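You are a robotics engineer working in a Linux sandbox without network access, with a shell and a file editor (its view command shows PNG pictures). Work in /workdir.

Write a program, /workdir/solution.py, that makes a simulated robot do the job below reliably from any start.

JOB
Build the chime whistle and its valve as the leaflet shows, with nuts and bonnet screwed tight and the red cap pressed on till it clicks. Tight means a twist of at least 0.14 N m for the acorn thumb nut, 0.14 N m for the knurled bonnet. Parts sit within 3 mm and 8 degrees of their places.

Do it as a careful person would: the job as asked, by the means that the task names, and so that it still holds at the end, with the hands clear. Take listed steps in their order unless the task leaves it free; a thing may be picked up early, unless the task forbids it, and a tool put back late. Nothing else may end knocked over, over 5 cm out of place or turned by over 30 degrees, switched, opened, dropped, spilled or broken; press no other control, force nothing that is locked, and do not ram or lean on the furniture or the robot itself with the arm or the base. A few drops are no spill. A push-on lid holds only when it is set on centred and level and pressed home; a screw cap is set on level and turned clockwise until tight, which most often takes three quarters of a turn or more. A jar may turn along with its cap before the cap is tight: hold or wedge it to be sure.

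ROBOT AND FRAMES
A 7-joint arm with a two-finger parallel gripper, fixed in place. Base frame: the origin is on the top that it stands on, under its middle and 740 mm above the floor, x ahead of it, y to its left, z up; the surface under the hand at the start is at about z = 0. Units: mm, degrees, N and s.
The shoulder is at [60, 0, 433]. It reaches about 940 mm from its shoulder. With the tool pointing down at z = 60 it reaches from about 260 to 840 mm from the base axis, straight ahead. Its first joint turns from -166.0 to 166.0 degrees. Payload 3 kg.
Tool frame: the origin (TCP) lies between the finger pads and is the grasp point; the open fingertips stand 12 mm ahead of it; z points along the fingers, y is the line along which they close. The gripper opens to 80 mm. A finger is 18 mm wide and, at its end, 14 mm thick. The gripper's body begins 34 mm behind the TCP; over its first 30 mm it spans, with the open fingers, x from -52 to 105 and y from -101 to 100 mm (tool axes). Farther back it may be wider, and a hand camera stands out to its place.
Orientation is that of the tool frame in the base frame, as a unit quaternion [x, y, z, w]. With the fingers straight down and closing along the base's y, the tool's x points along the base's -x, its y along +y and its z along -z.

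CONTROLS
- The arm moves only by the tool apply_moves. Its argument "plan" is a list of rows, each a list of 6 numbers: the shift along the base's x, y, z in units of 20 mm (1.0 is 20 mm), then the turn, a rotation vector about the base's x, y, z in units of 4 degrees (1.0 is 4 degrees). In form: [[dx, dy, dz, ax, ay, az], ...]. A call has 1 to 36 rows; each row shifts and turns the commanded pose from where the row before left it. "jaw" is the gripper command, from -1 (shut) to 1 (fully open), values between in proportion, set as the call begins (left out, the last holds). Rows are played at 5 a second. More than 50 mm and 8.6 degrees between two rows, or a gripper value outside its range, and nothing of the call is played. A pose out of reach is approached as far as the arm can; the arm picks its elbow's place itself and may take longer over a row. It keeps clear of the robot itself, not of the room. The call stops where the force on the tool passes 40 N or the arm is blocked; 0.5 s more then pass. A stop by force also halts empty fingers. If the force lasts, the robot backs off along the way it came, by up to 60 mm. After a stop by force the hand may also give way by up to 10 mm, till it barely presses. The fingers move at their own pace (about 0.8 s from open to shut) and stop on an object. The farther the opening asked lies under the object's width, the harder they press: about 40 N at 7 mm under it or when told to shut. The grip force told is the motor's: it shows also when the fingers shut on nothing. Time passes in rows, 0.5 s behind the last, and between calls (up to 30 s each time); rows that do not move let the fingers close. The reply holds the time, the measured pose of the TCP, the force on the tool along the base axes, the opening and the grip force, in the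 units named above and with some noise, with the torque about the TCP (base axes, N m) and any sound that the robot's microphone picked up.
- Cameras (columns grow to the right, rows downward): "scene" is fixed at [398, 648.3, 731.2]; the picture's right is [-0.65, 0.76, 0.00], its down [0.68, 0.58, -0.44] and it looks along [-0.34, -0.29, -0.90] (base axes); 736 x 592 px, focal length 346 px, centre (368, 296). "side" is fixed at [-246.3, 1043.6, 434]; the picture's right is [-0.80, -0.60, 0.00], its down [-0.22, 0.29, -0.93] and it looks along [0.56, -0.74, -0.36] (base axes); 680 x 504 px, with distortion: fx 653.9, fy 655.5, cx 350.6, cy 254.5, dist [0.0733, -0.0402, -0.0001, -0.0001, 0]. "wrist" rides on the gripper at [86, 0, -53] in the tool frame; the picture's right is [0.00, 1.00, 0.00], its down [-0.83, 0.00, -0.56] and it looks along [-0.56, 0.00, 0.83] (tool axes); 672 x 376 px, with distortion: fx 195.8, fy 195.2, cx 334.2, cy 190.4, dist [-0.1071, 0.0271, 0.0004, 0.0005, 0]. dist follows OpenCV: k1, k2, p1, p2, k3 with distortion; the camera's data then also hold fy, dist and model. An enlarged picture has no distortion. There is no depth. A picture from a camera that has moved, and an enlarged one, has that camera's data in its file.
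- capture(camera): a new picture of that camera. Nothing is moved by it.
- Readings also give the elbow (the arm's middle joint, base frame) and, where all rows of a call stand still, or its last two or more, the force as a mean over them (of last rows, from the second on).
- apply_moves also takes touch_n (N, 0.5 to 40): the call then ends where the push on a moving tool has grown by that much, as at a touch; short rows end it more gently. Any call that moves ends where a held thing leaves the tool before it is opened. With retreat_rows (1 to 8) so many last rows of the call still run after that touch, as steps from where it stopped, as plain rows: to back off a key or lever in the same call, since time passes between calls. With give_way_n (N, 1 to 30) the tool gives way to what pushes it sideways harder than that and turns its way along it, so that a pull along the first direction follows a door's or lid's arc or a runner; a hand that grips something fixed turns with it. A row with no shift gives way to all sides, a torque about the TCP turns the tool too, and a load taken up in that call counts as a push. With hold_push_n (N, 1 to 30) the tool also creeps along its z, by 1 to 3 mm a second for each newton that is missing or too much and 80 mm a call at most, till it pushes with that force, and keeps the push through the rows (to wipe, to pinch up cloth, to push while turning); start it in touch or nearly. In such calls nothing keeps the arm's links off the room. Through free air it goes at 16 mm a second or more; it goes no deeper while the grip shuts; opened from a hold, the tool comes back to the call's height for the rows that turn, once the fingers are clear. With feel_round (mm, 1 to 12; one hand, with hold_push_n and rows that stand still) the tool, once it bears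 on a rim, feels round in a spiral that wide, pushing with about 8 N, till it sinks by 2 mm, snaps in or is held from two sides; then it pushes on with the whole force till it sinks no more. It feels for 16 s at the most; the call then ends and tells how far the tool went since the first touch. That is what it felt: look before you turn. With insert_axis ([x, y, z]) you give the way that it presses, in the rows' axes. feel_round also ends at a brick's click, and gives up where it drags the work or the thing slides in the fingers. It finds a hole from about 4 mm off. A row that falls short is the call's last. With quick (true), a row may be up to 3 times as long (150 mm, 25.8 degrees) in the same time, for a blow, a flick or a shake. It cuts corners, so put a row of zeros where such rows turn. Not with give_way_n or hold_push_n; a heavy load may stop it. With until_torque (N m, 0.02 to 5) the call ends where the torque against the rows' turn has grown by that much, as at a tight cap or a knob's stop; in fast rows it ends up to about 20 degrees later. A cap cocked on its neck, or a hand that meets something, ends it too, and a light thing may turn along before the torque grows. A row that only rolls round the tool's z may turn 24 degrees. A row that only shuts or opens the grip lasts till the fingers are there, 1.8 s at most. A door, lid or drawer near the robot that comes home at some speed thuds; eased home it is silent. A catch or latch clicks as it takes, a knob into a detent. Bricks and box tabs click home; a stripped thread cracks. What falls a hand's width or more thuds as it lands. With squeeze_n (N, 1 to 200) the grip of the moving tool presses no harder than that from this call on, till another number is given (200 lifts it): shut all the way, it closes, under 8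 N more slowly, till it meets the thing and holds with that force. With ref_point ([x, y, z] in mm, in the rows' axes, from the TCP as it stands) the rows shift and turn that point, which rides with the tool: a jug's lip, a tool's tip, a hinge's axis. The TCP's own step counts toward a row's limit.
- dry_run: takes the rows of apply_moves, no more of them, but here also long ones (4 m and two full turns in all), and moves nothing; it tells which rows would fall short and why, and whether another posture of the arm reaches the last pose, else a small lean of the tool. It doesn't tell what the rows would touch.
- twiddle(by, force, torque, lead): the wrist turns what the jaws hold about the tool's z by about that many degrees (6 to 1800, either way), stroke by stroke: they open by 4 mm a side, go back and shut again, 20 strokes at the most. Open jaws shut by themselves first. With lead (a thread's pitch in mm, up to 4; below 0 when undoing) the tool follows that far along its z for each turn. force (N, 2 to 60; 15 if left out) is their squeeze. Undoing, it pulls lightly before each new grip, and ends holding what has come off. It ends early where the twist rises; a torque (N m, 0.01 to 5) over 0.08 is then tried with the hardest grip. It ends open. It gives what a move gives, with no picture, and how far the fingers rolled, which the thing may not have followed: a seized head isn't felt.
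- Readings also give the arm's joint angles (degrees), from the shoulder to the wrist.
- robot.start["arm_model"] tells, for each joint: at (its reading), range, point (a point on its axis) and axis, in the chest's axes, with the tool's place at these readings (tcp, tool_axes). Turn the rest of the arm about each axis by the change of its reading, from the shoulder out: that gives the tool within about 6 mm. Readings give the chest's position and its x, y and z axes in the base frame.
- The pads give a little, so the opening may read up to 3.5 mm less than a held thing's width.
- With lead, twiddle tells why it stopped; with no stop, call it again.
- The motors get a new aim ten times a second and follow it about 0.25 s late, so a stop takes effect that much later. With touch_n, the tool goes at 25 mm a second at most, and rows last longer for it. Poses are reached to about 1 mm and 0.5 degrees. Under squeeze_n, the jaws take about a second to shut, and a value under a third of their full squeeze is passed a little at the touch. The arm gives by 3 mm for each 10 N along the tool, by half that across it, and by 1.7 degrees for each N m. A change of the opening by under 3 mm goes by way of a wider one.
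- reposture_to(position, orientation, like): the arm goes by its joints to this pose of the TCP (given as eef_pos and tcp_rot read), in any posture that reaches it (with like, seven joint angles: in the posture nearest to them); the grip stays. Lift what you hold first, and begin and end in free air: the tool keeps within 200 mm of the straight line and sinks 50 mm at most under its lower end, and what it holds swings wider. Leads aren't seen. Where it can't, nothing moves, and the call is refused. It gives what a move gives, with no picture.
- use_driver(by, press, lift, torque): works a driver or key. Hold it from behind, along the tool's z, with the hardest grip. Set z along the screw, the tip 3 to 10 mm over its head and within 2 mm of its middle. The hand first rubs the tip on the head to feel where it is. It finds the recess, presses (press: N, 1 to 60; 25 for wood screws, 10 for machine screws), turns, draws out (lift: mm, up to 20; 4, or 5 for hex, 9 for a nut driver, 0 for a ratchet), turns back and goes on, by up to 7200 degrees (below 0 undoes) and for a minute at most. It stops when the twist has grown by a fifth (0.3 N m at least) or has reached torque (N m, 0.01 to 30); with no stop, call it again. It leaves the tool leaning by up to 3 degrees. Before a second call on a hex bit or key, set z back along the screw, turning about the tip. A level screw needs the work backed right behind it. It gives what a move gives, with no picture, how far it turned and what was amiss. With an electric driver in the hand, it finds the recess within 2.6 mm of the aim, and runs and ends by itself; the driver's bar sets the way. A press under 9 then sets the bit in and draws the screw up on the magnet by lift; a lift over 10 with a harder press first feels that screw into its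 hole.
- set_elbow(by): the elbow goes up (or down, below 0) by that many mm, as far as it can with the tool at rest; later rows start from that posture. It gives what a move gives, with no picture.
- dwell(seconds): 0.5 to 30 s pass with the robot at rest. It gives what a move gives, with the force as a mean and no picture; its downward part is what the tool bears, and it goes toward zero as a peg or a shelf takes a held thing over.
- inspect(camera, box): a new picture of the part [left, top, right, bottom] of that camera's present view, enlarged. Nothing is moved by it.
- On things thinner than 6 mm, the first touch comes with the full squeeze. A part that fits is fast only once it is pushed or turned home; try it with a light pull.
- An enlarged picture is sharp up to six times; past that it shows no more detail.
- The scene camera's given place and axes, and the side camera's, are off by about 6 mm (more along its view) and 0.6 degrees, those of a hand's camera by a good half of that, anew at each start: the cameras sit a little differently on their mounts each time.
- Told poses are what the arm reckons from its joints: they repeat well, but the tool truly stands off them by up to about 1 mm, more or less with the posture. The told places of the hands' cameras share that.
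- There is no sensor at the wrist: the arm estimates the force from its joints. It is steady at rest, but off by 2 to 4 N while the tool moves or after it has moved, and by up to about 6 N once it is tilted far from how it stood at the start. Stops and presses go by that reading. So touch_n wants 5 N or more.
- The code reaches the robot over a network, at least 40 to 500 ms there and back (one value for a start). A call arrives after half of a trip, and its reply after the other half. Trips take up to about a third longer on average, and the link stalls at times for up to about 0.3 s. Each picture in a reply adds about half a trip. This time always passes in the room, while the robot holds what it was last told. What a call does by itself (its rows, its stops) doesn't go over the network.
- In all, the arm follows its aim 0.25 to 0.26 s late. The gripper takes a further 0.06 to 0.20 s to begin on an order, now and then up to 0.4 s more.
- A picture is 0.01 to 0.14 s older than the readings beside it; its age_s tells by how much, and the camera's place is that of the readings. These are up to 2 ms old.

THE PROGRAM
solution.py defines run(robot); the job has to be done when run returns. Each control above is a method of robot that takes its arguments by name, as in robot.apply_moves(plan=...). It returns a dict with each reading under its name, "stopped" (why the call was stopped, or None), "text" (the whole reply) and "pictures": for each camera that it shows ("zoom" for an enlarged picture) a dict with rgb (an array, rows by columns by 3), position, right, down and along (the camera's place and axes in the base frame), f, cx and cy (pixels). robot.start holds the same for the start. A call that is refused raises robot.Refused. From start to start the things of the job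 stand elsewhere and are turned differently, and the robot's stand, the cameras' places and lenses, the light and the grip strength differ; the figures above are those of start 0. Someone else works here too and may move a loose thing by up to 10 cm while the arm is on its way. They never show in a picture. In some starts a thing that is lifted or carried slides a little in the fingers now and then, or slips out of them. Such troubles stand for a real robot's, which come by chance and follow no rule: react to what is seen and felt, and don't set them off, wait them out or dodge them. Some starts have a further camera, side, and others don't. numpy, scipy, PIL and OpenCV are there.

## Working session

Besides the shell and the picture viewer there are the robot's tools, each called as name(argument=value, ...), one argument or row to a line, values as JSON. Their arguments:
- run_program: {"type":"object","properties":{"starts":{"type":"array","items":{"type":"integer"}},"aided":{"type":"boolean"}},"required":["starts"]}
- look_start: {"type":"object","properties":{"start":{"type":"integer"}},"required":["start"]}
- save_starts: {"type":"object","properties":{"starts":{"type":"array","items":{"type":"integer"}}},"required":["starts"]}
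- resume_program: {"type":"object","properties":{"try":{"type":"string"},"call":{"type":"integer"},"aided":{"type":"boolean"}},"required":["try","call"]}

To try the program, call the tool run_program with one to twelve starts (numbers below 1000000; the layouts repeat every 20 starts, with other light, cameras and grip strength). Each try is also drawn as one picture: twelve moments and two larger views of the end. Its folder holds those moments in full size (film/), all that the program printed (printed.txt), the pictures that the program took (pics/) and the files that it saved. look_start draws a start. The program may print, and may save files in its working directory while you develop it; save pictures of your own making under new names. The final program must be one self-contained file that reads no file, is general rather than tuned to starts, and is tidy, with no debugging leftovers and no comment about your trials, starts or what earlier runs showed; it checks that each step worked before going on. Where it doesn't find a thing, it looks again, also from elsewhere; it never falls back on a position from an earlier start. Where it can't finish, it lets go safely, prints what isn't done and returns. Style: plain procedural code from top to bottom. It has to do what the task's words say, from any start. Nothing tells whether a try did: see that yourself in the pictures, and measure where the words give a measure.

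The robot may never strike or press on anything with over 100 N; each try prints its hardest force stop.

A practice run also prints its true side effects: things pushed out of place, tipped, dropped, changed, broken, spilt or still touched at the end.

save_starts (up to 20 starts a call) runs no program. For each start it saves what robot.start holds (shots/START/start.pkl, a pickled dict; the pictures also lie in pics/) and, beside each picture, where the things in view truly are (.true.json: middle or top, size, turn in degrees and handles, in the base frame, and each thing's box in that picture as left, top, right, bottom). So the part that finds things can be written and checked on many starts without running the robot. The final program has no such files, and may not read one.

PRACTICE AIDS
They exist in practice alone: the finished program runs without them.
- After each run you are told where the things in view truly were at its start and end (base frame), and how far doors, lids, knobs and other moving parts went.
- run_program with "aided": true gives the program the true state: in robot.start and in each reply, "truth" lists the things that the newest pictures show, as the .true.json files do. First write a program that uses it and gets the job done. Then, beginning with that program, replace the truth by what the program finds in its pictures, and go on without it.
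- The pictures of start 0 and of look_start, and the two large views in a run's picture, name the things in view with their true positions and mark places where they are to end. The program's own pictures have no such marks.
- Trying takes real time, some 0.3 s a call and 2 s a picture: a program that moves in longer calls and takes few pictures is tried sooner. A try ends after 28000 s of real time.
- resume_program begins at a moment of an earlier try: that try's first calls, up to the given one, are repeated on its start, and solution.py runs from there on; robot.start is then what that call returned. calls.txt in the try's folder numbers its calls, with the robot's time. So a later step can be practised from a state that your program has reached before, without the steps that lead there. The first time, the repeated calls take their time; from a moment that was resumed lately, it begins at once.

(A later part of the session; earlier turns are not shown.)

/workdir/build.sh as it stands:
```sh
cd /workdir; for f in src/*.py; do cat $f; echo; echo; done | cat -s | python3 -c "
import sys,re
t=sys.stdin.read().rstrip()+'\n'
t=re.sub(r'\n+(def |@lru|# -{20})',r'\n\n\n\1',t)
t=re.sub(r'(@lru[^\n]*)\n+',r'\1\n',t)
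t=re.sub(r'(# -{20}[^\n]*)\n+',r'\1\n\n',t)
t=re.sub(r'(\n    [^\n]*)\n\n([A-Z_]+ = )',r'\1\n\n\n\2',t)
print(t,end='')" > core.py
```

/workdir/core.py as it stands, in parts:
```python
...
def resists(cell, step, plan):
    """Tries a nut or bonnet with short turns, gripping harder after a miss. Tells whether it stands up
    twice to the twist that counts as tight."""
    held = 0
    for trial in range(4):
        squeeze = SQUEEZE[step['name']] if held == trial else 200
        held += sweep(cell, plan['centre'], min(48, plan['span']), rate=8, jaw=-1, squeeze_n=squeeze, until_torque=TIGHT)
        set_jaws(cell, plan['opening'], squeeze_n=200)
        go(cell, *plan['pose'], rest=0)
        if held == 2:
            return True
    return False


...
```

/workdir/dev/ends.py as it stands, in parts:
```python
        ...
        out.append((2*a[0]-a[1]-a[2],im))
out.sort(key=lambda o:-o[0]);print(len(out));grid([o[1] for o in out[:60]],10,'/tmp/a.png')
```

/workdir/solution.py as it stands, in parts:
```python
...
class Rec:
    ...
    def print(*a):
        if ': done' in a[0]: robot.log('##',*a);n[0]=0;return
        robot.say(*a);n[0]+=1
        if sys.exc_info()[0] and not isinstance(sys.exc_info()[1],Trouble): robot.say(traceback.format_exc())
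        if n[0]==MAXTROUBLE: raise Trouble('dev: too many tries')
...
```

```bash
cd /workdir; sed -i 's/(def |@lru|# -{20})/(def |class |@lru|# -{20})/' build.sh
sed -i 's/for trial in range(4):/for attempt in range(4):/; s/if held == trial else 200/if held == attempt else 200/' src/80_screw.py
sh build.sh; diff <(head -n $(wc -l < cores/core_032_next.py) solution.py) core.py; cp core.py solution.py; cp core.py cores/plain_034.py; python3 -c "import solution; print(solution.run)"; grep -n "open(\|pickle\|truth" solution.py
```

```text
1121a1122
> 
2242,2243c2243,2244
<     for trial in range(4):
<         squeeze = SQUEEZE[step['name']] if held == trial else 200
---
>     for attempt in range(4):
>         squeeze = SQUEEZE[step['name']] if held == attempt else 200
<function run at 0x7f92d7762d40>
```

run_program(
  starts=[324,325,326,327,328,329,330,331,332,333,334,335],
)

```text
start 324: the program ran to its end; ended at 1770 s after 774 calls; force stops 0; side effects: none; picture: runs/034_start324/film.png
truly, at the start (base frame, mm): whistle manifold middle [395.0, -38.0, 70.0], turned -28.0 degrees; small steam chamber middle [582.0, 59.0, 11.0], turned -122.0 degrees; small whistle spindle middle [757.0, 327.0, 29.0], turned -8.0 degrees; small whistle bell middle [409.0, 151.0, 23.0], turned -28.0 degrees; middle steam chamber middle [334.0, 142.0, 11.0], turned 157.0 degrees; middle whistle spindle middle [509.0, 242.0, 45.0], turned 116.0 degrees; middle whistle bell middle [823.0, 237.0, 16.0], turned 107.0 degrees; large steam chamber middle [482.0, 49.0, 11.0], turned -28.0 degrees; large whistle spindle middle [438.0, 264.0, 42.0], turned -26.0 degrees; large whistle bell middle [524.0, 349.0, 19.0], turned -145.0 degrees; valve spring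 middle [569.0, -16.0, 15.0], turned -61.0 degrees; valve plunger middle [267.0, -133.0, 32.0], turned 156.0 degrees; acorn thumb nut middle [175.0, -303.0, 23.0], turned -137.0 degrees; acorn thumb nut middle [208.0, -227.0, 23.0], turned 132.0 degrees; acorn thumb nut middle [189.0, -83.0, 23.0], turned 54.0 degrees; knurled bonnet middle [305.0, -416.0, 17.0], turned -84.0 degrees
truly, at the end (base frame, mm): whistle manifold middle [394.0, -38.0, 70.0], turned -28.0 degrees; small steam chamber middle [313.0, 6.0, 42.0], turned 16.0 degrees; small whistle spindle middle [313.0, 5.0, 72.0], turned 52.0 degrees; small whistle bell middle [313.0, 5.0, 83.0], turned -164.0 degrees; middle steam chamber middle [362.0, -21.0, 42.0], turned 111.0 degrees; middle whistle spindle middle [363.0, -21.0, 79.0], turned 95.0 degrees; middle whistle bell middle [362.0, -21.0, 90.0], turned -86.0 degrees; large steam chamber middle [417.0, -50.0, 42.0], turned -49.0 degrees; large whistle spindle middle [417.0, -50.0, 86.0], turned -57.0 degrees; large whistle bell middle [417.0, -50.0, 97.0], turned 10.0 degrees; valve spring middle [475.0, -81.0, 59.0], turned -93.0 degrees; valve plunger middle [475.0, -81.0, 88.0], turned -54.0 degrees; acorn thumb nut middle [417.0, -50.0, 145.0], turned -90.0 degrees; acorn thumb nut middle [363.0, -21.0, 131.0], turned 163.0 degrees; acorn thumb nut middle [313.0, 6.0, 118.0], turned 62.0 degrees; knurled bonnet middle [475.0, -81.0, 73.0], turned -57.0 degrees
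small chamber: done
middle chamber: done
large chamber: the large chamber was not gripped
large chamber: done
small spindle: the small spindle slipped out of the fingers
small spindle: done
middle spindle: done
large spindle: done
small bell: done
middle bell: done
large bell: the large bell cannot be put on as it is held
large bell: the large bell cannot be put on as it is held
large bell: the large bell cannot be put on as it is held
large bell: the large bell slipped out of the fingers
large bell: the large bell cannot be put on as it is held
large bell: done
nut on the small bell: done
nut on the middle bell: done
nut on the large bell: done
spring: done
plunger: done
bonnet: done
red cap: done

start 325: the program ran to its end; ended at 1186 s after 628 calls; force stops 0; side effects: none; picture: runs/034_start325/film.png
truly, at the start (base frame, mm): whistle manifold middle [405.0, -308.0, 70.0], turned -180.0 degrees; small steam chamber middle [673.0, -122.0, 11.0], turned 141.0 degrees; small whistle spindle middle [659.0, -522.0, 29.0], turned 108.0 degrees; small whistle bell middle [852.0, -250.0, 23.0], turned -102.0 degrees; middle steam chamber middle [358.0, -153.0, 11.0], turned 108.0 degrees; middle whistle spindle middle [799.0, -200.0, 45.0], turned -155.0 degrees; middle whistle bell middle [682.0, -173.0, 39.0], turned -86.0 degrees; large steam chamber middle [842.0, -183.0, 11.0], turned -139.0 degrees; large whistle spindle middle [491.0, -175.0, 42.0], turned -66.0 degrees; large whistle bell middle [487.0, -419.0, 36.0], turned -36.0 degrees; valve spring middle [-45.0, -327.0, 15.0], turned 78.0 degrees; valve plunger middle [40.0, -469.0, 32.0], turned -110.0 degrees; acorn thumb nut middle [433.0, -171.0, 13.0], turned -8.0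 degrees; acorn thumb nut middle [307.0, -139.0, 13.0], turned 55.0 degrees; acorn thumb nut middle [243.0, -240.0, 13.0], turned -35.0 degrees; knurled bonnet middle [31.0, -224.0, 27.0], turned 13.0 degrees
truly, at the end (base frame, mm): whistle manifold middle [405.0, -307.0, 70.0], turned 180.0 degrees; small steam chamber middle [496.0, -308.0, 42.0], turned 116.0 degrees; small whistle spindle middle [497.0, -308.0, 72.0], turned 8.0 degrees; small whistle bell middle [496.0, -308.0, 83.0], turned 59.0 degrees; middle steam chamber middle [441.0, -307.0, 42.0], turned 84.0 degrees; middle whistle spindle middle [440.0, -307.0, 79.0], turned 170.0 degrees; middle whistle bell middle [440.0, -307.0, 90.0], turned -108.0 degrees; large steam chamber middle [379.0, -307.0, 42.0], turned 168.0 degrees; large whistle spindle middle [378.0, -307.0, 86.0], turned -80.0 degrees; large whistle bell middle [379.0, -307.0, 97.0], turned -43.0 degrees; valve spring middle [313.0, -307.0, 59.0], turned 140.0 degrees; valve plunger middle [313.0, -307.0, 88.0], turned -52.0 degrees; acorn thumb nut middle [497.0, -308.0, 118.0], turned 71.0 degrees; acorn thumb nut middle [441.0, -308.0, 131.0], turned 18.0 degrees; acorn thumb nut middle [379.0, -307.0, 145.0], turned -31.0 degrees; knurled bonnet middle [313.0, -307.0, 73.0], turned -14.0 degrees
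small chamber: done
middle chamber: done
large chamber: done
small spindle: done
middle spindle: done
large spindle: done
small bell: done
middle bell: done
large bell: done
nut on the small bell: done
nut on the middle bell: done
nut on the large bell: done
spring: done
plunger: done
bonnet: done
red cap: done

start 326: the program ran to its end; ended at 1377 s after 702 calls; force stops 1, the hardest at 40 N; side effects: none; picture: runs/034_start326/film.png
truly, at the start (base frame, mm): whistle manifold middle [370.0, 204.0, 70.0], turned -82.0 degrees; small steam chamber middle [219.0, 230.0, 11.0], turned 95.0 degrees; small whistle spindle middle [214.0, 410.0, 39.0], turned 12.0 degrees; small whistle bell middle [301.0, 595.0, 33.0], turned -78.0 degrees; middle steam chamber middle [146.0, 349.0, 11.0], turned 116.0 degrees; middle whistle spindle middle [530.0, 441.0, 35.0], turned -175.0 degrees; middle whistle bell middle [386.0, 382.0, 39.0], turned 138.0 degrees; large steam chamber middle [225.0, 612.0, 21.0], turned -35.0 degrees; large whistle spindle middle [318.0, 661.0, 42.0], turned -165.0 degrees; large whistle bell middle [517.0, 481.0, 19.0], turned -113.0 degrees; valve spring middle [153.0, 102.0, 15.0], turned 64.0 degrees; valve plunger middle [203.0, -249.0, 22.0], turned 106.0 degrees; acorn thumb nut middle [388.0, -239.0, 13.0], turned 0.0 degrees; acorn thumb nut middle [279.0, 36.0, 13.0], turned 54.0 degrees; acorn thumb nut middle [371.0, -132.0, 23.0], turned 159.0 degrees; knurled bonnet middle [447.0, -111.0, 27.0], turned 174.0 degrees
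truly, at the end (base frame, mm): whistle manifold middle [370.0, 204.0, 70.0], turned -83.0 degrees; small steam chamber middle [358.0, 295.0, 42.0], turned 73.0 degrees; small whistle spindle middle [358.0, 296.0, 72.0], turned -7.0 degrees; small whistle bell middle [358.0, 296.0, 83.0], turned -100.0 degrees; middle steam chamber middle [365.0, 240.0, 42.0], turned 87.0 degrees; middle whistle spindle middle [365.0, 240.0, 79.0], turned 112.0 degrees; middle whistle bell middle [365.0, 240.0, 90.0], turned 134.0 degrees; large steam chamber middle [373.0, 179.0, 42.0], turned -78.0 degrees; large whistle spindle middle [373.0, 179.0, 86.0], turned 157.0 degrees; large whistle bell middle [373.0, 179.0, 97.0], turned -133.0 degrees; valve spring middle [381.0, 113.0, 59.0], turned -24.0 degrees; valve plunger middle [381.0, 113.0, 88.0], turned -176.0 degrees; acorn thumb nut middle [373.0, 179.0, 145.0], turned 55.0 degrees; acorn thumb nut middle [358.0, 296.0, 118.0], turned 83.0 degrees; acorn thumb nut middle [365.0, 240.0, 131.0], turned -164.0 degrees; knurled bonnet middle [381.0, 113.0, 73.0], turned -138.0 degrees
small chamber: done
middle chamber: done
large chamber: done
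small spindle: done
middle spindle: done
large spindle: done
small bell: done
middle bell: done
large bell: the large bell does not go on
large bell: done
nut on the small bell: the nut was not gripped
nut on the small bell: done
nut on the middle bell: done
nut on the large bell: done
spring: done
plunger: done
bonnet: done
red cap: done

start 327: the program ran to its end; ended at 1277 s after 678 calls; force stops 4, the hardest at 40 N; side effects: none; picture: runs/034_start327/film.png
truly, at the start (base frame, mm): whistle manifold middle [300.0, -330.0, 70.0], turned 180.0 degrees; small steam chamber middle [301.0, -216.0, 11.0], turned 23.0 degrees; small whistle spindle middle [253.0, -235.0, 29.0], turned 15.0 degrees; small whistle bell middle [680.0, -160.0, 33.0], turned -159.0 degrees; middle steam chamber middle [534.0, -204.0, 21.0], turned 112.0 degrees; middle whistle spindle middle [696.0, -510.0, 35.0], turned -21.0 degrees; middle whistle bell middle [416.0, -255.0, 29.0], turned 90.0 degrees; large steam chamber middle [644.0, -341.0, 21.0], turned 110.0 degrees; large whistle spindle middle [600.0, -518.0, 12.0], turned 173.0 degrees; large whistle bell middle [259.0, -118.0, 36.0], turned -73.0 degrees; valve spring middle [-87.0, -502.0, 15.0], turned 29.0 degrees; valve plunger middle [-126.0, -256.0, 22.0], turned 91.0 degrees; acorn thumb nut middle [395.0, -430.0, 13.0], turned 49.0 degrees; acorn thumb nut middle [-38.0, -373.0, 23.0], turned 43.0 degrees; acorn thumb nut middle [100.0, -281.0, 23.0], turned -84.0 degrees; knurled bonnet middle [-5.0, -440.0, 27.0], turned -114.0 degrees
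truly, at the end (base frame, mm): whistle manifold middle [299.0, -329.0, 70.0], turned 179.0 degrees; small steam chamber middle [392.0, -331.0, 42.0], turned 28.0 degrees; small whistle spindle middle [391.0, -331.0, 72.0], turned 13.0 degrees; small whistle bell middle [392.0, -331.0, 83.0], turned -168.0 degrees; middle steam chamber middle [335.0, -329.0, 42.0], turned 84.0 degrees; middle whistle spindle middle [335.0, -330.0, 79.0], turned 149.0 degrees; middle whistle bell middle [335.0, -329.0, 90.0], turned 43.0 degrees; large steam chamber middle [273.0, -328.0, 42.0], turned 74.0 degrees; large whistle spindle middle [273.0, -329.0, 86.0], turned -124.0 degrees; large whistle bell middle [273.0, -329.0, 97.0], turned 144.0 degrees; valve spring middle [208.0, -328.0, 59.0], turned 70.0 degrees; valve plunger middle [207.0, -328.0, 88.0], turned -44.0 degrees; acorn thumb nut middle [273.0, -329.0, 145.0], turned 148.0 degrees; acorn thumb nut middle [335.0, -330.0, 131.0], turned 55.0 degrees; acorn thumb nut middle [391.0, -331.0, 118.0], turned -78.0 degrees; knurled bonnet middle [207.0, -327.0, 73.0], turned -142.0 degrees
small chamber: the small chamber slipped out of the fingers
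small chamber: done
middle chamber: done
large chamber: done
small spindle: done
middle spindle: done
large spindle: done
small bell: done
middle bell: done
large bell: done
nut on the small bell: done
nut on the middle bell: done
nut on the large bell: done
spring: done
plunger: done
bonnet: done
red cap: done

start 328: the program ran to its end; ended at 1517 s after 806 calls; force stops 1, the hardest at 40 N; side effects: none; picture: runs/034_start328/film.png
truly, at the start (base frame, mm): whistle manifold middle [283.0, 354.0, 70.0], turned 17.0 degrees; small steam chamber middle [140.0, 558.0, 11.0], turned 109.0 degrees; small whistle spindle middle [198.0, 515.0, 29.0], turned 79.0 degrees; small whistle bell middle [238.0, 507.0, 23.0], turned 177.0 degrees; middle steam chamber middle [151.0, 751.0, 11.0], turned -41.0 degrees; middle whistle spindle middle [275.0, 693.0, 45.0], turned 74.0 degrees; middle whistle bell middle [112.0, 628.0, 29.0], turned -51.0 degrees; large steam chamber middle [500.0, 652.0, 11.0], turned -63.0 degrees; large whistle spindle middle [420.0, 774.0, 52.0], turned -156.0 degrees; large whistle bell middle [414.0, 516.0, 36.0], turned 54.0 degrees; valve spring middle [491.0, 107.0, 6.0], turned 110.0 degrees; valve plunger middle [300.0, 229.0, 22.0], turned -59.0 degrees; acorn thumb nut middle [403.0, -12.0, 13.0], turned -132.0 degrees; acorn thumb nut middle [224.0, 73.0, 23.0], turned -11.0 degrees; acorn thumb nut middle [285.0, 140.0, 23.0], turned -74.0 degrees; knurled bonnet middle [347.0, -35.0, 13.0], turned 13.0 degrees
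truly, at the end (base frame, mm): whistle manifold middle [283.0, 353.0, 70.0], turned 16.0 degrees; small steam chamber middle [195.0, 327.0, 42.0], turned 84.0 degrees; small whistle spindle middle [195.0, 327.0, 72.0], turned 47.0 degrees; small whistle bell middle [195.0, 328.0, 83.0], turned 161.0 degrees; middle steam chamber middle [248.0, 343.0, 42.0], turned -64.0 degrees; middle whistle spindle middle [248.0, 342.0, 79.0], turned 56.0 degrees; middle whistle bell middle [248.0, 342.0, 90.0], turned -81.0 degrees; large steam chamber middle [308.0, 360.0, 42.0], turned 34.0 degrees; large whistle spindle middle [308.0, 360.0, 86.0], turned 14.0 degrees; large whistle bell middle [308.0, 360.0, 97.0], turned 53.0 degrees; valve spring middle [371.0, 378.0, 59.0], turned 164.0 degrees; valve plunger middle [372.0, 378.0, 88.0], turned -63.0 degrees; acorn thumb nut middle [308.0, 360.0, 145.0], turned -74.0 degrees; acorn thumb nut middle [248.0, 343.0, 131.0], turned -117.0 degrees; acorn thumb nut middle [195.0, 327.0, 118.0], turned -55.0 degrees; knurled bonnet middle [371.0, 378.0, 73.0], turned -4.0 degrees
small chamber: done
middle chamber: done
large chamber: the large chamber has shifted in the fingers
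large chamber: the large chamber slipped out of the fingers
large chamber: the large chamber is not where it was
large chamber: the large chamber is not where it was
large chamber: the large chamber is not where it was
large chamber: done
small spindle: done
middle spindle: done
large spindle: done
small bell: done
middle bell: done
large bell: done
nut on the small bell: done
nut on the middle bell: done
nut on the large bell: done
spring: done
plunger: done
bonnet: done
red cap: done

start 329: the program ran to its end; ended at 1275 s after 629 calls; force stops 0; side effects: none; picture: runs/034_start329/film.png
truly, at the start (base frame, mm): whistle manifold middle [440.0, -7.0, 70.0], turned 58.0 degrees; small steam chamber middle [599.0, 338.0, 21.0], turned 46.0 degrees; small whistle spindle middle [734.0, 330.0, 9.0], turned 131.0 degrees; small whistle bell middle [637.0, 195.0, 33.0], turned 27.0 degrees; middle steam chamber middle [452.0, 192.0, 11.0], turned 161.0 degrees; middle whistle spindle middle [692.0, 372.0, 35.0], turned -145.0 degrees; middle whistle bell middle [540.0, -60.0, 29.0], turned -16.0 degrees; large steam chamber middle [579.0, 168.0, 21.0], turned 139.0 degrees; large whistle spindle middle [767.0, 185.0, 52.0], turned -118.0 degrees; large whistle bell middle [340.0, 64.0, 36.0], turned -120.0 degrees; valve spring middle [235.0, -92.0, 25.0], turned 163.0 degrees; valve plunger middle [390.0, -295.0, 22.0], turned -172.0 degrees; acorn thumb nut middle [344.0, 134.0, 13.0], turned 129.0 degrees; acorn thumb nut middle [410.0, -339.0, 13.0], turned -92.0 degrees; acorn thumb nut middle [64.0, -265.0, 13.0], turned 98.0 degrees; knurled bonnet middle [199.0, -355.0, 17.0], turned -109.0 degrees
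truly, at the end (base frame, mm): whistle manifold middle [440.0, -6.0, 70.0], turned 57.0 degrees; small steam chamber middle [390.0, -83.0, 42.0], turned -9.0 degrees; small whistle spindle middle [390.0, -83.0, 72.0], turned 85.0 degrees; small whistle bell middle [390.0, -83.0, 83.0], turned 15.0 degrees; middle steam chamber middle [420.0, -36.0, 42.0], turned 112.0 degrees; middle whistle spindle middle [421.0, -36.0, 79.0], turned -169.0 degrees; middle whistle bell middle [420.0, -36.0, 90.0], turned -18.0 degrees; large steam chamber middle [453.0, 16.0, 42.0], turned 128.0 degrees; large whistle spindle middle [454.0, 16.0, 86.0], turned -129.0 degrees; large whistle bell middle [454.0, 16.0, 97.0], turned -143.0 degrees; valve spring middle [489.0, 72.0, 59.0], turned 63.0 degrees; valve plunger middle [489.0, 72.0, 88.0], turned -32.0 degrees; acorn thumb nut middle [390.0, -83.0, 118.0], turned 165.0 degrees; acorn thumb nut middle [420.0, -36.0, 131.0], turned 6.0 degrees; acorn thumb nut middle [454.0, 16.0, 145.0], turned -171.0 degrees; knurled bonnet middle [489.0, 72.0, 73.0], turned 40.0 degrees
small chamber: done
middle chamber: done
large chamber: done
small spindle: done
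middle spindle: done
large spindle: done
small bell: done
middle bell: done
large bell: done
nut on the small bell: done
nut on the middle bell: done
nut on the large bell: done
spring: done
plunger: done
bonnet: done
red cap: done

start 330: the program ran to its end; ended at 1413 s after 657 calls; force stops 0; side effects: none; picture: runs/034_start330/film.png
truly, at the start (base frame, mm): whistle manifold middle [383.0, 56.0, 70.0], turned 139.0 degrees; small steam chamber middle [745.0, 52.0, 11.0], turned -37.0 degrees; small whistle spindle middle [662.0, 341.0, 39.0], turned -75.0 degrees; small whistle bell middle [614.0, 43.0, 33.0], turned 65.0 degrees; middle steam chamber middle [596.0, 378.0, 11.0], turned -98.0 degrees; middle whistle spindle middle [798.0, 132.0, 45.0], turned -146.0 degrees; middle whistle bell middle [697.0, 351.0, 29.0], turned 63.0 degrees; large steam chamber middle [436.0, 134.0, 11.0], turned -47.0 degrees; large whistle spindle middle [644.0, 408.0, 42.0], turned -25.0 degrees; large whistle bell middle [448.0, 274.0, 36.0], turned 100.0 degrees; valve spring middle [232.0, -225.0, 25.0], turned -180.0 degrees; valve plunger middle [295.0, -140.0, 32.0], turned 102.0 degrees; acorn thumb nut middle [113.0, -196.0, 23.0], turned -103.0 degrees; acorn thumb nut middle [174.0, -205.0, 23.0], turned 107.0 degrees; acorn thumb nut middle [203.0, -354.0, 13.0], turned -148.0 degrees; knurled bonnet middle [68.0, -284.0, 17.0], turned 122.0 degrees
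truly, at the end (base frame, mm): whistle manifold middle [381.0, 55.0, 70.0], turned 138.0 degrees; small steam chamber middle [449.0, -6.0, 42.0], turned 43.0 degrees; small whistle spindle middle [449.0, -7.0, 72.0], turned -107.0 degrees; small whistle bell middle [449.0, -6.0, 83.0], turned 53.0 degrees; middle steam chamber middle [407.0, 31.0, 42.0], turned -137.0 degrees; middle whistle spindle middle [408.0, 31.0, 79.0], turned -159.0 degrees; middle whistle bell middle [407.0, 31.0, 90.0], turned 29.0 degrees; large steam chamber middle [362.0, 73.0, 42.0], turned -55.0 degrees; large whistle spindle middle [362.0, 73.0, 86.0], turned -45.0 degrees; large whistle bell middle [362.0, 73.0, 97.0], turned 76.0 degrees; valve spring middle [313.0, 117.0, 59.0], turned -25.0 degrees; valve plunger middle [313.0, 117.0, 88.0], turned -139.0 degrees; acorn thumb nut middle [408.0, 31.0, 131.0], turned -171.0 degrees; acorn thumb nut middle [449.0, -6.0, 118.0], turned -55.0 degrees; acorn thumb nut middle [362.0, 73.0, 145.0], turned -65.0 degrees; knurled bonnet middle [313.0, 117.0, 73.0], turned 28.0 degrees
small chamber: done
middle chamber: done
large chamber: done
small spindle: done
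middle spindle: done
large spindle: done
small bell: done
middle bell: done
large bell: done
nut on the small bell: done
nut on the middle bell: done
nut on the large bell: done
spring: done
plunger: done
bonnet: done
red cap: done

start 331: the program ran to its end; ended at 1675 s after 684 calls; force stops 0; side effects: none; picture: runs/034_start331/film.png
truly, at the start (base frame, mm): whistle manifold middle [358.0, -75.0, 70.0], turned -134.0 degrees; small steam chamber middle [565.0, 290.0, 21.0], turned 164.0 degrees; small whistle spindle middle [596.0, 95.0, 39.0], turned 142.0 degrees; small whistle bell middle [745.0, 9.0, 13.0], turned 34.0 degrees; middle steam chamber middle [528.0, 228.0, 21.0], turned -51.0 degrees; middle whistle spindle middle [716.0, 173.0, 35.0], turned -150.0 degrees; middle whistle bell middle [310.0, 25.0, 29.0], turned 7.0 degrees; large steam chamber middle [393.0, 184.0, 14.0], turned -70.0 degrees; large whistle spindle middle [405.0, 260.0, 12.0], turned 36.0 degrees; large whistle bell middle [633.0, 299.0, 18.0], turned 130.0 degrees; valve spring middle [206.0, -499.0, 15.0], turned -110.0 degrees; valve plunger middle [108.0, -437.0, 22.0], turned -111.0 degrees; acorn thumb nut middle [253.0, -57.0, 13.0], turned 161.0 degrees; acorn thumb nut middle [32.0, -283.0, 23.0], turned -131.0 degrees; acorn thumb nut middle [380.0, -221.0, 13.0], turned 28.0 degrees; knurled bonnet middle [218.0, -182.0, 17.0], turned 100.0 degrees
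truly, at the end (base frame, mm): whistle manifold middle [358.0, -76.0, 70.0], turned -135.0 degrees; small steam chamber middle [422.0, -10.0, 42.0], turned 129.0 degrees; small whistle spindle middle [422.0, -10.0, 72.0], turned 142.0 degrees; small whistle bell middle [422.0, -10.0, 83.0], turned -85.0 degrees; middle steam chamber middle [383.0, -50.0, 42.0], turned -107.0 degrees; middle whistle spindle middle [383.0, -50.0, 79.0], turned -149.0 degrees; middle whistle bell middle [383.0, -50.0, 90.0], turned -5.0 degrees; large steam chamber middle [340.0, -94.0, 42.0], turned -114.0 degrees; large whistle spindle middle [340.0, -94.0, 86.0], turned -53.0 degrees; large whistle bell middle [340.0, -94.0, 97.0], turned -80.0 degrees; valve spring middle [293.0, -141.0, 59.0], turned -133.0 degrees; valve plunger middle [293.0, -141.0, 88.0], turned 57.0 degrees; acorn thumb nut middle [422.0, -10.0, 118.0], turned 137.0 degrees; acorn thumb nut middle [383.0, -50.0, 131.0], turned -61.0 degrees; acorn thumb nut middle [339.0, -94.0, 145.0], turned 38.0 degrees; knurled bonnet middle [293.0, -141.0, 73.0], turned 99.0 degrees
small chamber: done
middle chamber: the middle chamber is not where it was
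middle chamber: done
large chamber: done
small spindle: done
middle spindle: done
large spindle: done
small bell: done
middle bell: done
large bell: done
nut on the small bell: done
nut on the middle bell: done
nut on the large bell: done
spring: done
plunger: done
bonnet: done
red cap: done

start 332: the program ran to its end; ended at 1470 s after 810 calls; force stops 2, the hardest at 40 N; side effects: none; picture: runs/034_start332/film.png
truly, at the start (base frame, mm): whistle manifold middle [424.0, 34.0, 70.0], turned 137.0 degrees; small steam chamber middle [779.0, 256.0, 11.0], turned 126.0 degrees; small whistle spindle middle [615.0, 187.0, 39.0], turned -26.0 degrees; small whistle bell middle [740.0, 341.0, 23.0], turned -130.0 degrees; middle steam chamber middle [617.0, 309.0, 21.0], turned 55.0 degrees; middle whistle spindle middle [653.0, 128.0, 45.0], turned -43.0 degrees; middle whistle bell middle [732.0, 217.0, 39.0], turned 148.0 degrees; large steam chamber middle [846.0, 147.0, 11.0], turned 128.0 degrees; large whistle spindle middle [769.0, 20.0, 42.0], turned 59.0 degrees; large whistle bell middle [431.0, 167.0, 36.0], turned -99.0 degrees; valve spring middle [523.0, -93.0, 15.0], turned 117.0 degrees; valve plunger middle [322.0, -313.0, 32.0], turned -44.0 degrees; acorn thumb nut middle [143.0, -285.0, 23.0], turned -137.0 degrees; acorn thumb nut middle [331.0, -392.0, 13.0], turned -30.0 degrees; acorn thumb nut middle [195.0, -376.0, 13.0], turned 1.0 degrees; knurled bonnet middle [374.0, -184.0, 27.0], turned 13.0 degrees
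truly, at the end (base frame, mm): whistle manifold middle [422.0, 35.0, 70.0], turned 136.0 degrees; small steam chamber middle [488.0, -29.0, 42.0], turned 131.0 degrees; small whistle spindle middle [488.0, -29.0, 72.0], turned -25.0 degrees; small whistle bell middle [488.0, -29.0, 83.0], turned -165.0 degrees; middle steam chamber middle [448.0, 11.0, 42.0], turned 25.0 degrees; middle whistle spindle middle [448.0, 10.0, 79.0], turned -61.0 degrees; middle whistle bell middle [448.0, 10.0, 90.0], turned 125.0 degrees; large steam chamber middle [404.0, 54.0, 42.0], turned -55.0 degrees; large whistle spindle middle [403.0, 53.0, 86.0], turned 47.0 degrees; large whistle bell middle [403.0, 53.0, 97.0], turned -122.0 degrees; valve spring middle [356.0, 100.0, 59.0], turned 138.0 degrees; valve plunger middle [356.0, 100.0, 88.0], turned 2.0 degrees; acorn thumb nut middle [488.0, -29.0, 118.0], turned -88.0 degrees; acorn thumb nut middle [448.0, 10.0, 131.0], turned 144.0 degrees; acorn thumb nut middle [403.0, 54.0, 145.0], turned 70.0 degrees; knurled bonnet middle [356.0, 100.0, 73.0], turned 129.0 degrees
small chamber: done
middle chamber: done
large chamber: done
small spindle: done
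middle spindle: done
large spindle: done
small bell: done
middle bell: done
large bell: done
nut on the small bell: done
nut on the middle bell: done
nut on the large bell: the nut does not get tight
nut on the large bell: the nut does not get tight
nut on the large bell: done
spring: done
plunger: done
bonnet: done
red cap: done

start 333: the program ran to its end; ended at 1284 s after 694 calls; force stops 1, the hardest at 40 N; side effects: none; picture: runs/034_start333/film.png
truly, at the start (base frame, mm): whistle manifold middle [263.0, -400.0, 70.0], turned -19.0 degrees; small steam chamber middle [158.0, -162.0, 21.0], turned 168.0 degrees; small whistle spindle middle [421.0, -52.0, 39.0], turned 94.0 degrees; small whistle bell middle [125.0, -234.0, 23.0], turned 169.0 degrees; middle steam chamber middle [361.0, -88.0, 21.0], turned 119.0 degrees; middle whistle spindle middle [299.0, 47.0, 35.0], turned -141.0 degrees; middle whistle bell middle [380.0, -254.0, 29.0], turned 177.0 degrees; large steam chamber middle [240.0, 57.0, 11.0], turned -88.0 degrees; large whistle spindle middle [387.0, 28.0, 42.0], turned -6.0 degrees; large whistle bell middle [242.0, -16.0, 46.0], turned -20.0 degrees; valve spring middle [362.0, -601.0, 25.0], turned 25.0 degrees; valve plunger middle [148.0, -530.0, 22.0], turned -20.0 degrees; acorn thumb nut middle [450.0, -755.0, 23.0], turned -144.0 degrees; acorn thumb nut middle [187.0, -715.0, 23.0], turned 87.0 degrees; acorn thumb nut middle [478.0, -667.0, 8.0], turned 82.0 degrees; knurled bonnet middle [483.0, -724.0, 13.0], turned 96.0 degrees
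truly, at the end (base frame, mm): whistle manifold middle [264.0, -399.0, 70.0], turned -19.0 degrees; small steam chamber middle [176.0, -369.0, 42.0], turned 81.0 degrees; small whistle spindle middle [176.0, -369.0, 72.0], turned 40.0 degrees; small whistle bell middle [177.0, -369.0, 83.0], turned -84.0 degrees; middle steam chamber middle [230.0, -387.0, 42.0], turned 65.0 degrees; middle whistle spindle middle [229.0, -388.0, 79.0], turned -77.0 degrees; middle whistle bell middle [229.0, -388.0, 90.0], turned 144.0 degrees; large steam chamber middle [288.0, -408.0, 42.0], turned 4.0 degrees; large whistle spindle middle [288.0, -408.0, 86.0], turned -63.0 degrees; large whistle bell middle [288.0, -408.0, 97.0], turned 155.0 degrees; valve spring middle [351.0, -430.0, 59.0], turned -78.0 degrees; valve plunger middle [351.0, -430.0, 88.0], turned -145.0 degrees; acorn thumb nut middle [230.0, -387.0, 131.0], turned 52.0 degrees; acorn thumb nut middle [177.0, -369.0, 118.0], turned 74.0 degrees; acorn thumb nut middle [288.0, -408.0, 145.0], turned -169.0 degrees; knurled bonnet middle [350.0, -430.0, 73.0], turned 147.0 degrees
small chamber: done
middle chamber: the middle chamber slipped out of the fingers
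middle chamber: done
large chamber: done
small spindle: done
middle spindle: the arm was stopped (the arm was blocked (arm near the robot's body); the commanded pose is now the measured one)
middle spindle: done
large spindle: done
small bell: done
middle bell: done
large bell: done
nut on the small bell: done
nut on the middle bell: done
nut on the large bell: done
spring: done
plunger: the plunger slipped out of the fingers
plunger: done
bonnet: done
red cap: done

start 334: the program ran to its end; ended at 1221 s after 672 calls; force stops 2, the hardest at 40 N; side effects: none; picture: runs/034_start334/film.png
truly, at the start (base frame, mm): whistle manifold middle [330.0, 300.0, 70.0], turned -90.0 degrees; small steam chamber middle [507.0, 634.0, 11.0], turned 25.0 degrees; small whistle spindle middle [205.0, 767.0, 29.0], turned -157.0 degrees; small whistle bell middle [473.0, 711.0, 23.0], turned -70.0 degrees; middle steam chamber middle [345.0, 736.0, 11.0], turned -49.0 degrees; middle whistle spindle middle [286.0, 510.0, 45.0], turned 166.0 degrees; middle whistle bell middle [513.0, 546.0, 29.0], turned -115.0 degrees; large steam chamber middle [172.0, 394.0, 11.0], turned 110.0 degrees; large whistle spindle middle [411.0, 716.0, 42.0], turned 152.0 degrees; large whistle bell middle [303.0, 701.0, 46.0], turned -16.0 degrees; valve spring middle [435.0, 180.0, 15.0], turned 0.0 degrees; valve plunger middle [366.0, 117.0, 32.0], turned 154.0 degrees; acorn thumb nut middle [403.0, 226.0, 13.0], turned -115.0 degrees; acorn thumb nut middle [470.0, -54.0, 23.0], turned -141.0 degrees; acorn thumb nut middle [385.0, -97.0, 23.0], turned 52.0 degrees; knurled bonnet middle [314.0, 29.0, 27.0], turned 91.0 degrees
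truly, at the end (base frame, mm): whistle manifold middle [330.0, 299.0, 70.0], turned -91.0 degrees; small steam chamber middle [331.0, 391.0, 42.0], turned -81.0 degrees; small whistle spindle middle [331.0, 392.0, 72.0], turned 175.0 degrees; small whistle bell middle [331.0, 391.0, 83.0], turned -77.0 degrees; middle steam chamber middle [330.0, 335.0, 42.0], turned -34.0 degrees; middle whistle spindle middle [330.0, 335.0, 79.0], turned 153.0 degrees; middle whistle bell middle [330.0, 336.0, 90.0], turned -129.0 degrees; large steam chamber middle [329.0, 273.0, 42.0], turned 89.0 degrees; large whistle spindle middle [329.0, 273.0, 86.0], turned 126.0 degrees; large whistle bell middle [329.0, 274.0, 97.0], turned -46.0 degrees; valve spring middle [329.0, 207.0, 59.0], turned 75.0 degrees; valve plunger middle [328.0, 207.0, 88.0], turned -159.0 degrees; acorn thumb nut middle [331.0, 391.0, 118.0], turned -77.0 degrees; acorn thumb nut middle [330.0, 335.0, 131.0], turned -125.0 degrees; acorn thumb nut middle [329.0, 273.0, 145.0], turned 98.0 degrees; knurled bonnet middle [328.0, 207.0, 73.0], turned 48.0 degrees
small chamber: done
middle chamber: done
large chamber: done
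small spindle: done
middle spindle: done
large spindle: done
small bell: done
middle bell: the middle bell was not gripped
middle bell: the middle bell has shifted in the fingers
middle bell: done
large bell: done
nut on the small bell: done
nut on the middle bell: done
nut on the large bell: done
spring: done
plunger: done
bonnet: done
red cap: done

start 335: the program ran to its end; ended at 1348 s after 458 calls; force stops 0; side effects: none; picture: runs/034_start335/film.png
truly, at the start (base frame, mm): whistle manifold middle [419.0, 1.0, 70.0], turned 45.0 degrees; small steam chamber middle [491.0, 236.0, 21.0], turned 140.0 degrees; small whistle spindle middle [633.0, 156.0, 39.0], turned -17.0 degrees; small whistle bell middle [494.0, 266.0, 33.0], turned 73.0 degrees; middle steam chamber middle [383.0, 141.0, 11.0], turned 27.0 degrees; middle whistle spindle middle [437.0, 186.0, 35.0], turned 119.0 degrees; middle whistle bell middle [794.0, 268.0, 29.0], turned 10.0 degrees; large steam chamber middle [592.0, 21.0, 11.0], turned 133.0 degrees; large whistle spindle middle [754.0, 200.0, 52.0], turned 97.0 degrees; large whistle bell middle [262.0, 103.0, 36.0], turned 13.0 degrees; valve spring middle [213.0, -141.0, 25.0], turned 77.0 degrees; valve plunger middle [204.0, -201.0, 32.0], turned 1.0 degrees; acorn thumb nut middle [148.0, -300.0, 23.0], turned -28.0 degrees; acorn thumb nut middle [245.0, -11.0, 13.0], turned 78.0 degrees; acorn thumb nut middle [233.0, -318.0, 23.0], turned -143.0 degrees; knurled bonnet middle [300.0, -264.0, 27.0], turned 46.0 degrees
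truly, at the end (base frame, mm): whistle manifold middle [419.0, 1.0, 70.0], turned 45.0 degrees; small steam chamber middle [353.0, -64.0, 43.0], turned 91.0 degrees; small whistle spindle middle [354.0, -64.0, 73.0], turned -20.0 degrees; small whistle bell middle [79.0, 215.0, 13.0], turned -12.0 degrees; middle steam chamber middle [394.0, -24.0, 43.0], turned -18.0 degrees; middle whistle spindle middle [394.0, -24.0, 79.0], turned 85.0 degrees; middle whistle bell middle [794.0, 268.0, 29.0], turned 10.0 degrees; large steam chamber middle [438.0, 19.0, 43.0], turned 140.0 degrees; large whistle spindle middle [438.0, 20.0, 86.0], turned 77.0 degrees; large whistle bell middle [262.0, 103.0, 36.0], turned 13.0 degrees; valve spring middle [213.0, -141.0, 25.0], turned 77.0 degrees; valve plunger middle [204.0, -201.0, 32.0], turned 1.0 degrees; acorn thumb nut middle [148.0, -300.0, 23.0], turned -28.0 degrees; acorn thumb nut middle [245.0, -11.0, 13.0], turned 78.0 degrees; acorn thumb nut middle [233.0, -318.0, 23.0], turned -143.0 degrees; knurled bonnet middle [300.0, -264.0, 27.0], turned 46.0 degrees
small chamber: done
middle chamber: done
large chamber: done
small spindle: done
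middle spindle: done
large spindle: done
small bell: the small bell slipped out of the fingers
small bell: the small bell cannot be taken
small bell: the small bell cannot be taken
small bell: the small bell cannot be taken
small bell: the small bell cannot be taken
small bell: the small bell cannot be taken
small bell: the small bell cannot be taken
small bell: the small bell cannot be taken
small bell: the small bell cannot be taken
small bell: the small bell cannot be taken
small bell: the small bell cannot be taken
small bell: the small bell cannot be taken
small bell: the small bell cannot be taken
small bell: the small bell cannot be taken
small bell: the small bell cannot be taken
small bell: the small bell cannot be taken
small bell: the small bell cannot be taken
small bell: the small bell cannot be taken
small bell: the small bell cannot be taken
small bell: the small bell cannot be taken
Stopping: the small bell could not be fitted. Not done: small bell, middle bell, large bell, nut on the small bell, nut on the middle bell, nut on the large bell, spring, plunger, bonnet, red cap.
```

```bash
cd /workdir; ls runs/034_start335 runs/034_start335/film; ls runs/034_start335/pics | tail -5; head -5 runs/034_start335/calls.txt; python3 - <<'E'
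import glob,cv2,numpy as np
ims=[]
for d in sorted(glob.glob('runs/034_*')):
    f=sorted(glob.glob(d+'/pics/*zoom*.png'))[-1]
    im=cv2.imread(f); s=min(336/im.shape[1],240/im.shape[0]); im=cv2.resize(im,None,fx=s,fy=s,interpolation=cv2.INTER_AREA)
    c=np.zeros((244,340,3),np.uint8); c[:im.shape[0],:im.shape[1]]=im; cv2.putText(c,d[-3:],(4,18),0,.6,(0,255,255),2); ims.append(c)
cv2.imwrite('/tmp/a.png',np.vstack([np.hstack(ims[i:i+4]) for i in range(0,12,4)]))
E
```

```text
runs/034_start335:
calls.txt
film
film.png
pics
printed.txt
solution.py

runs/034_start335/film:
00_0s.png
01_42s.png
02_86s.png
03_152s.png
04_211s.png
05_300s.png
06_370s.png
07_561s.png
08_783s.png
09_995s.png
10_1180s.png
11_1348s.png
505_zoom.png
506_zoom.json
506_zoom.png
509_zoom.json
509_zoom.png
1 2.0 s reposture_to
2 2.4 s capture
3 5.4 s reposture_to
4 5.8 s capture
5 8.8 s reposture_to
```

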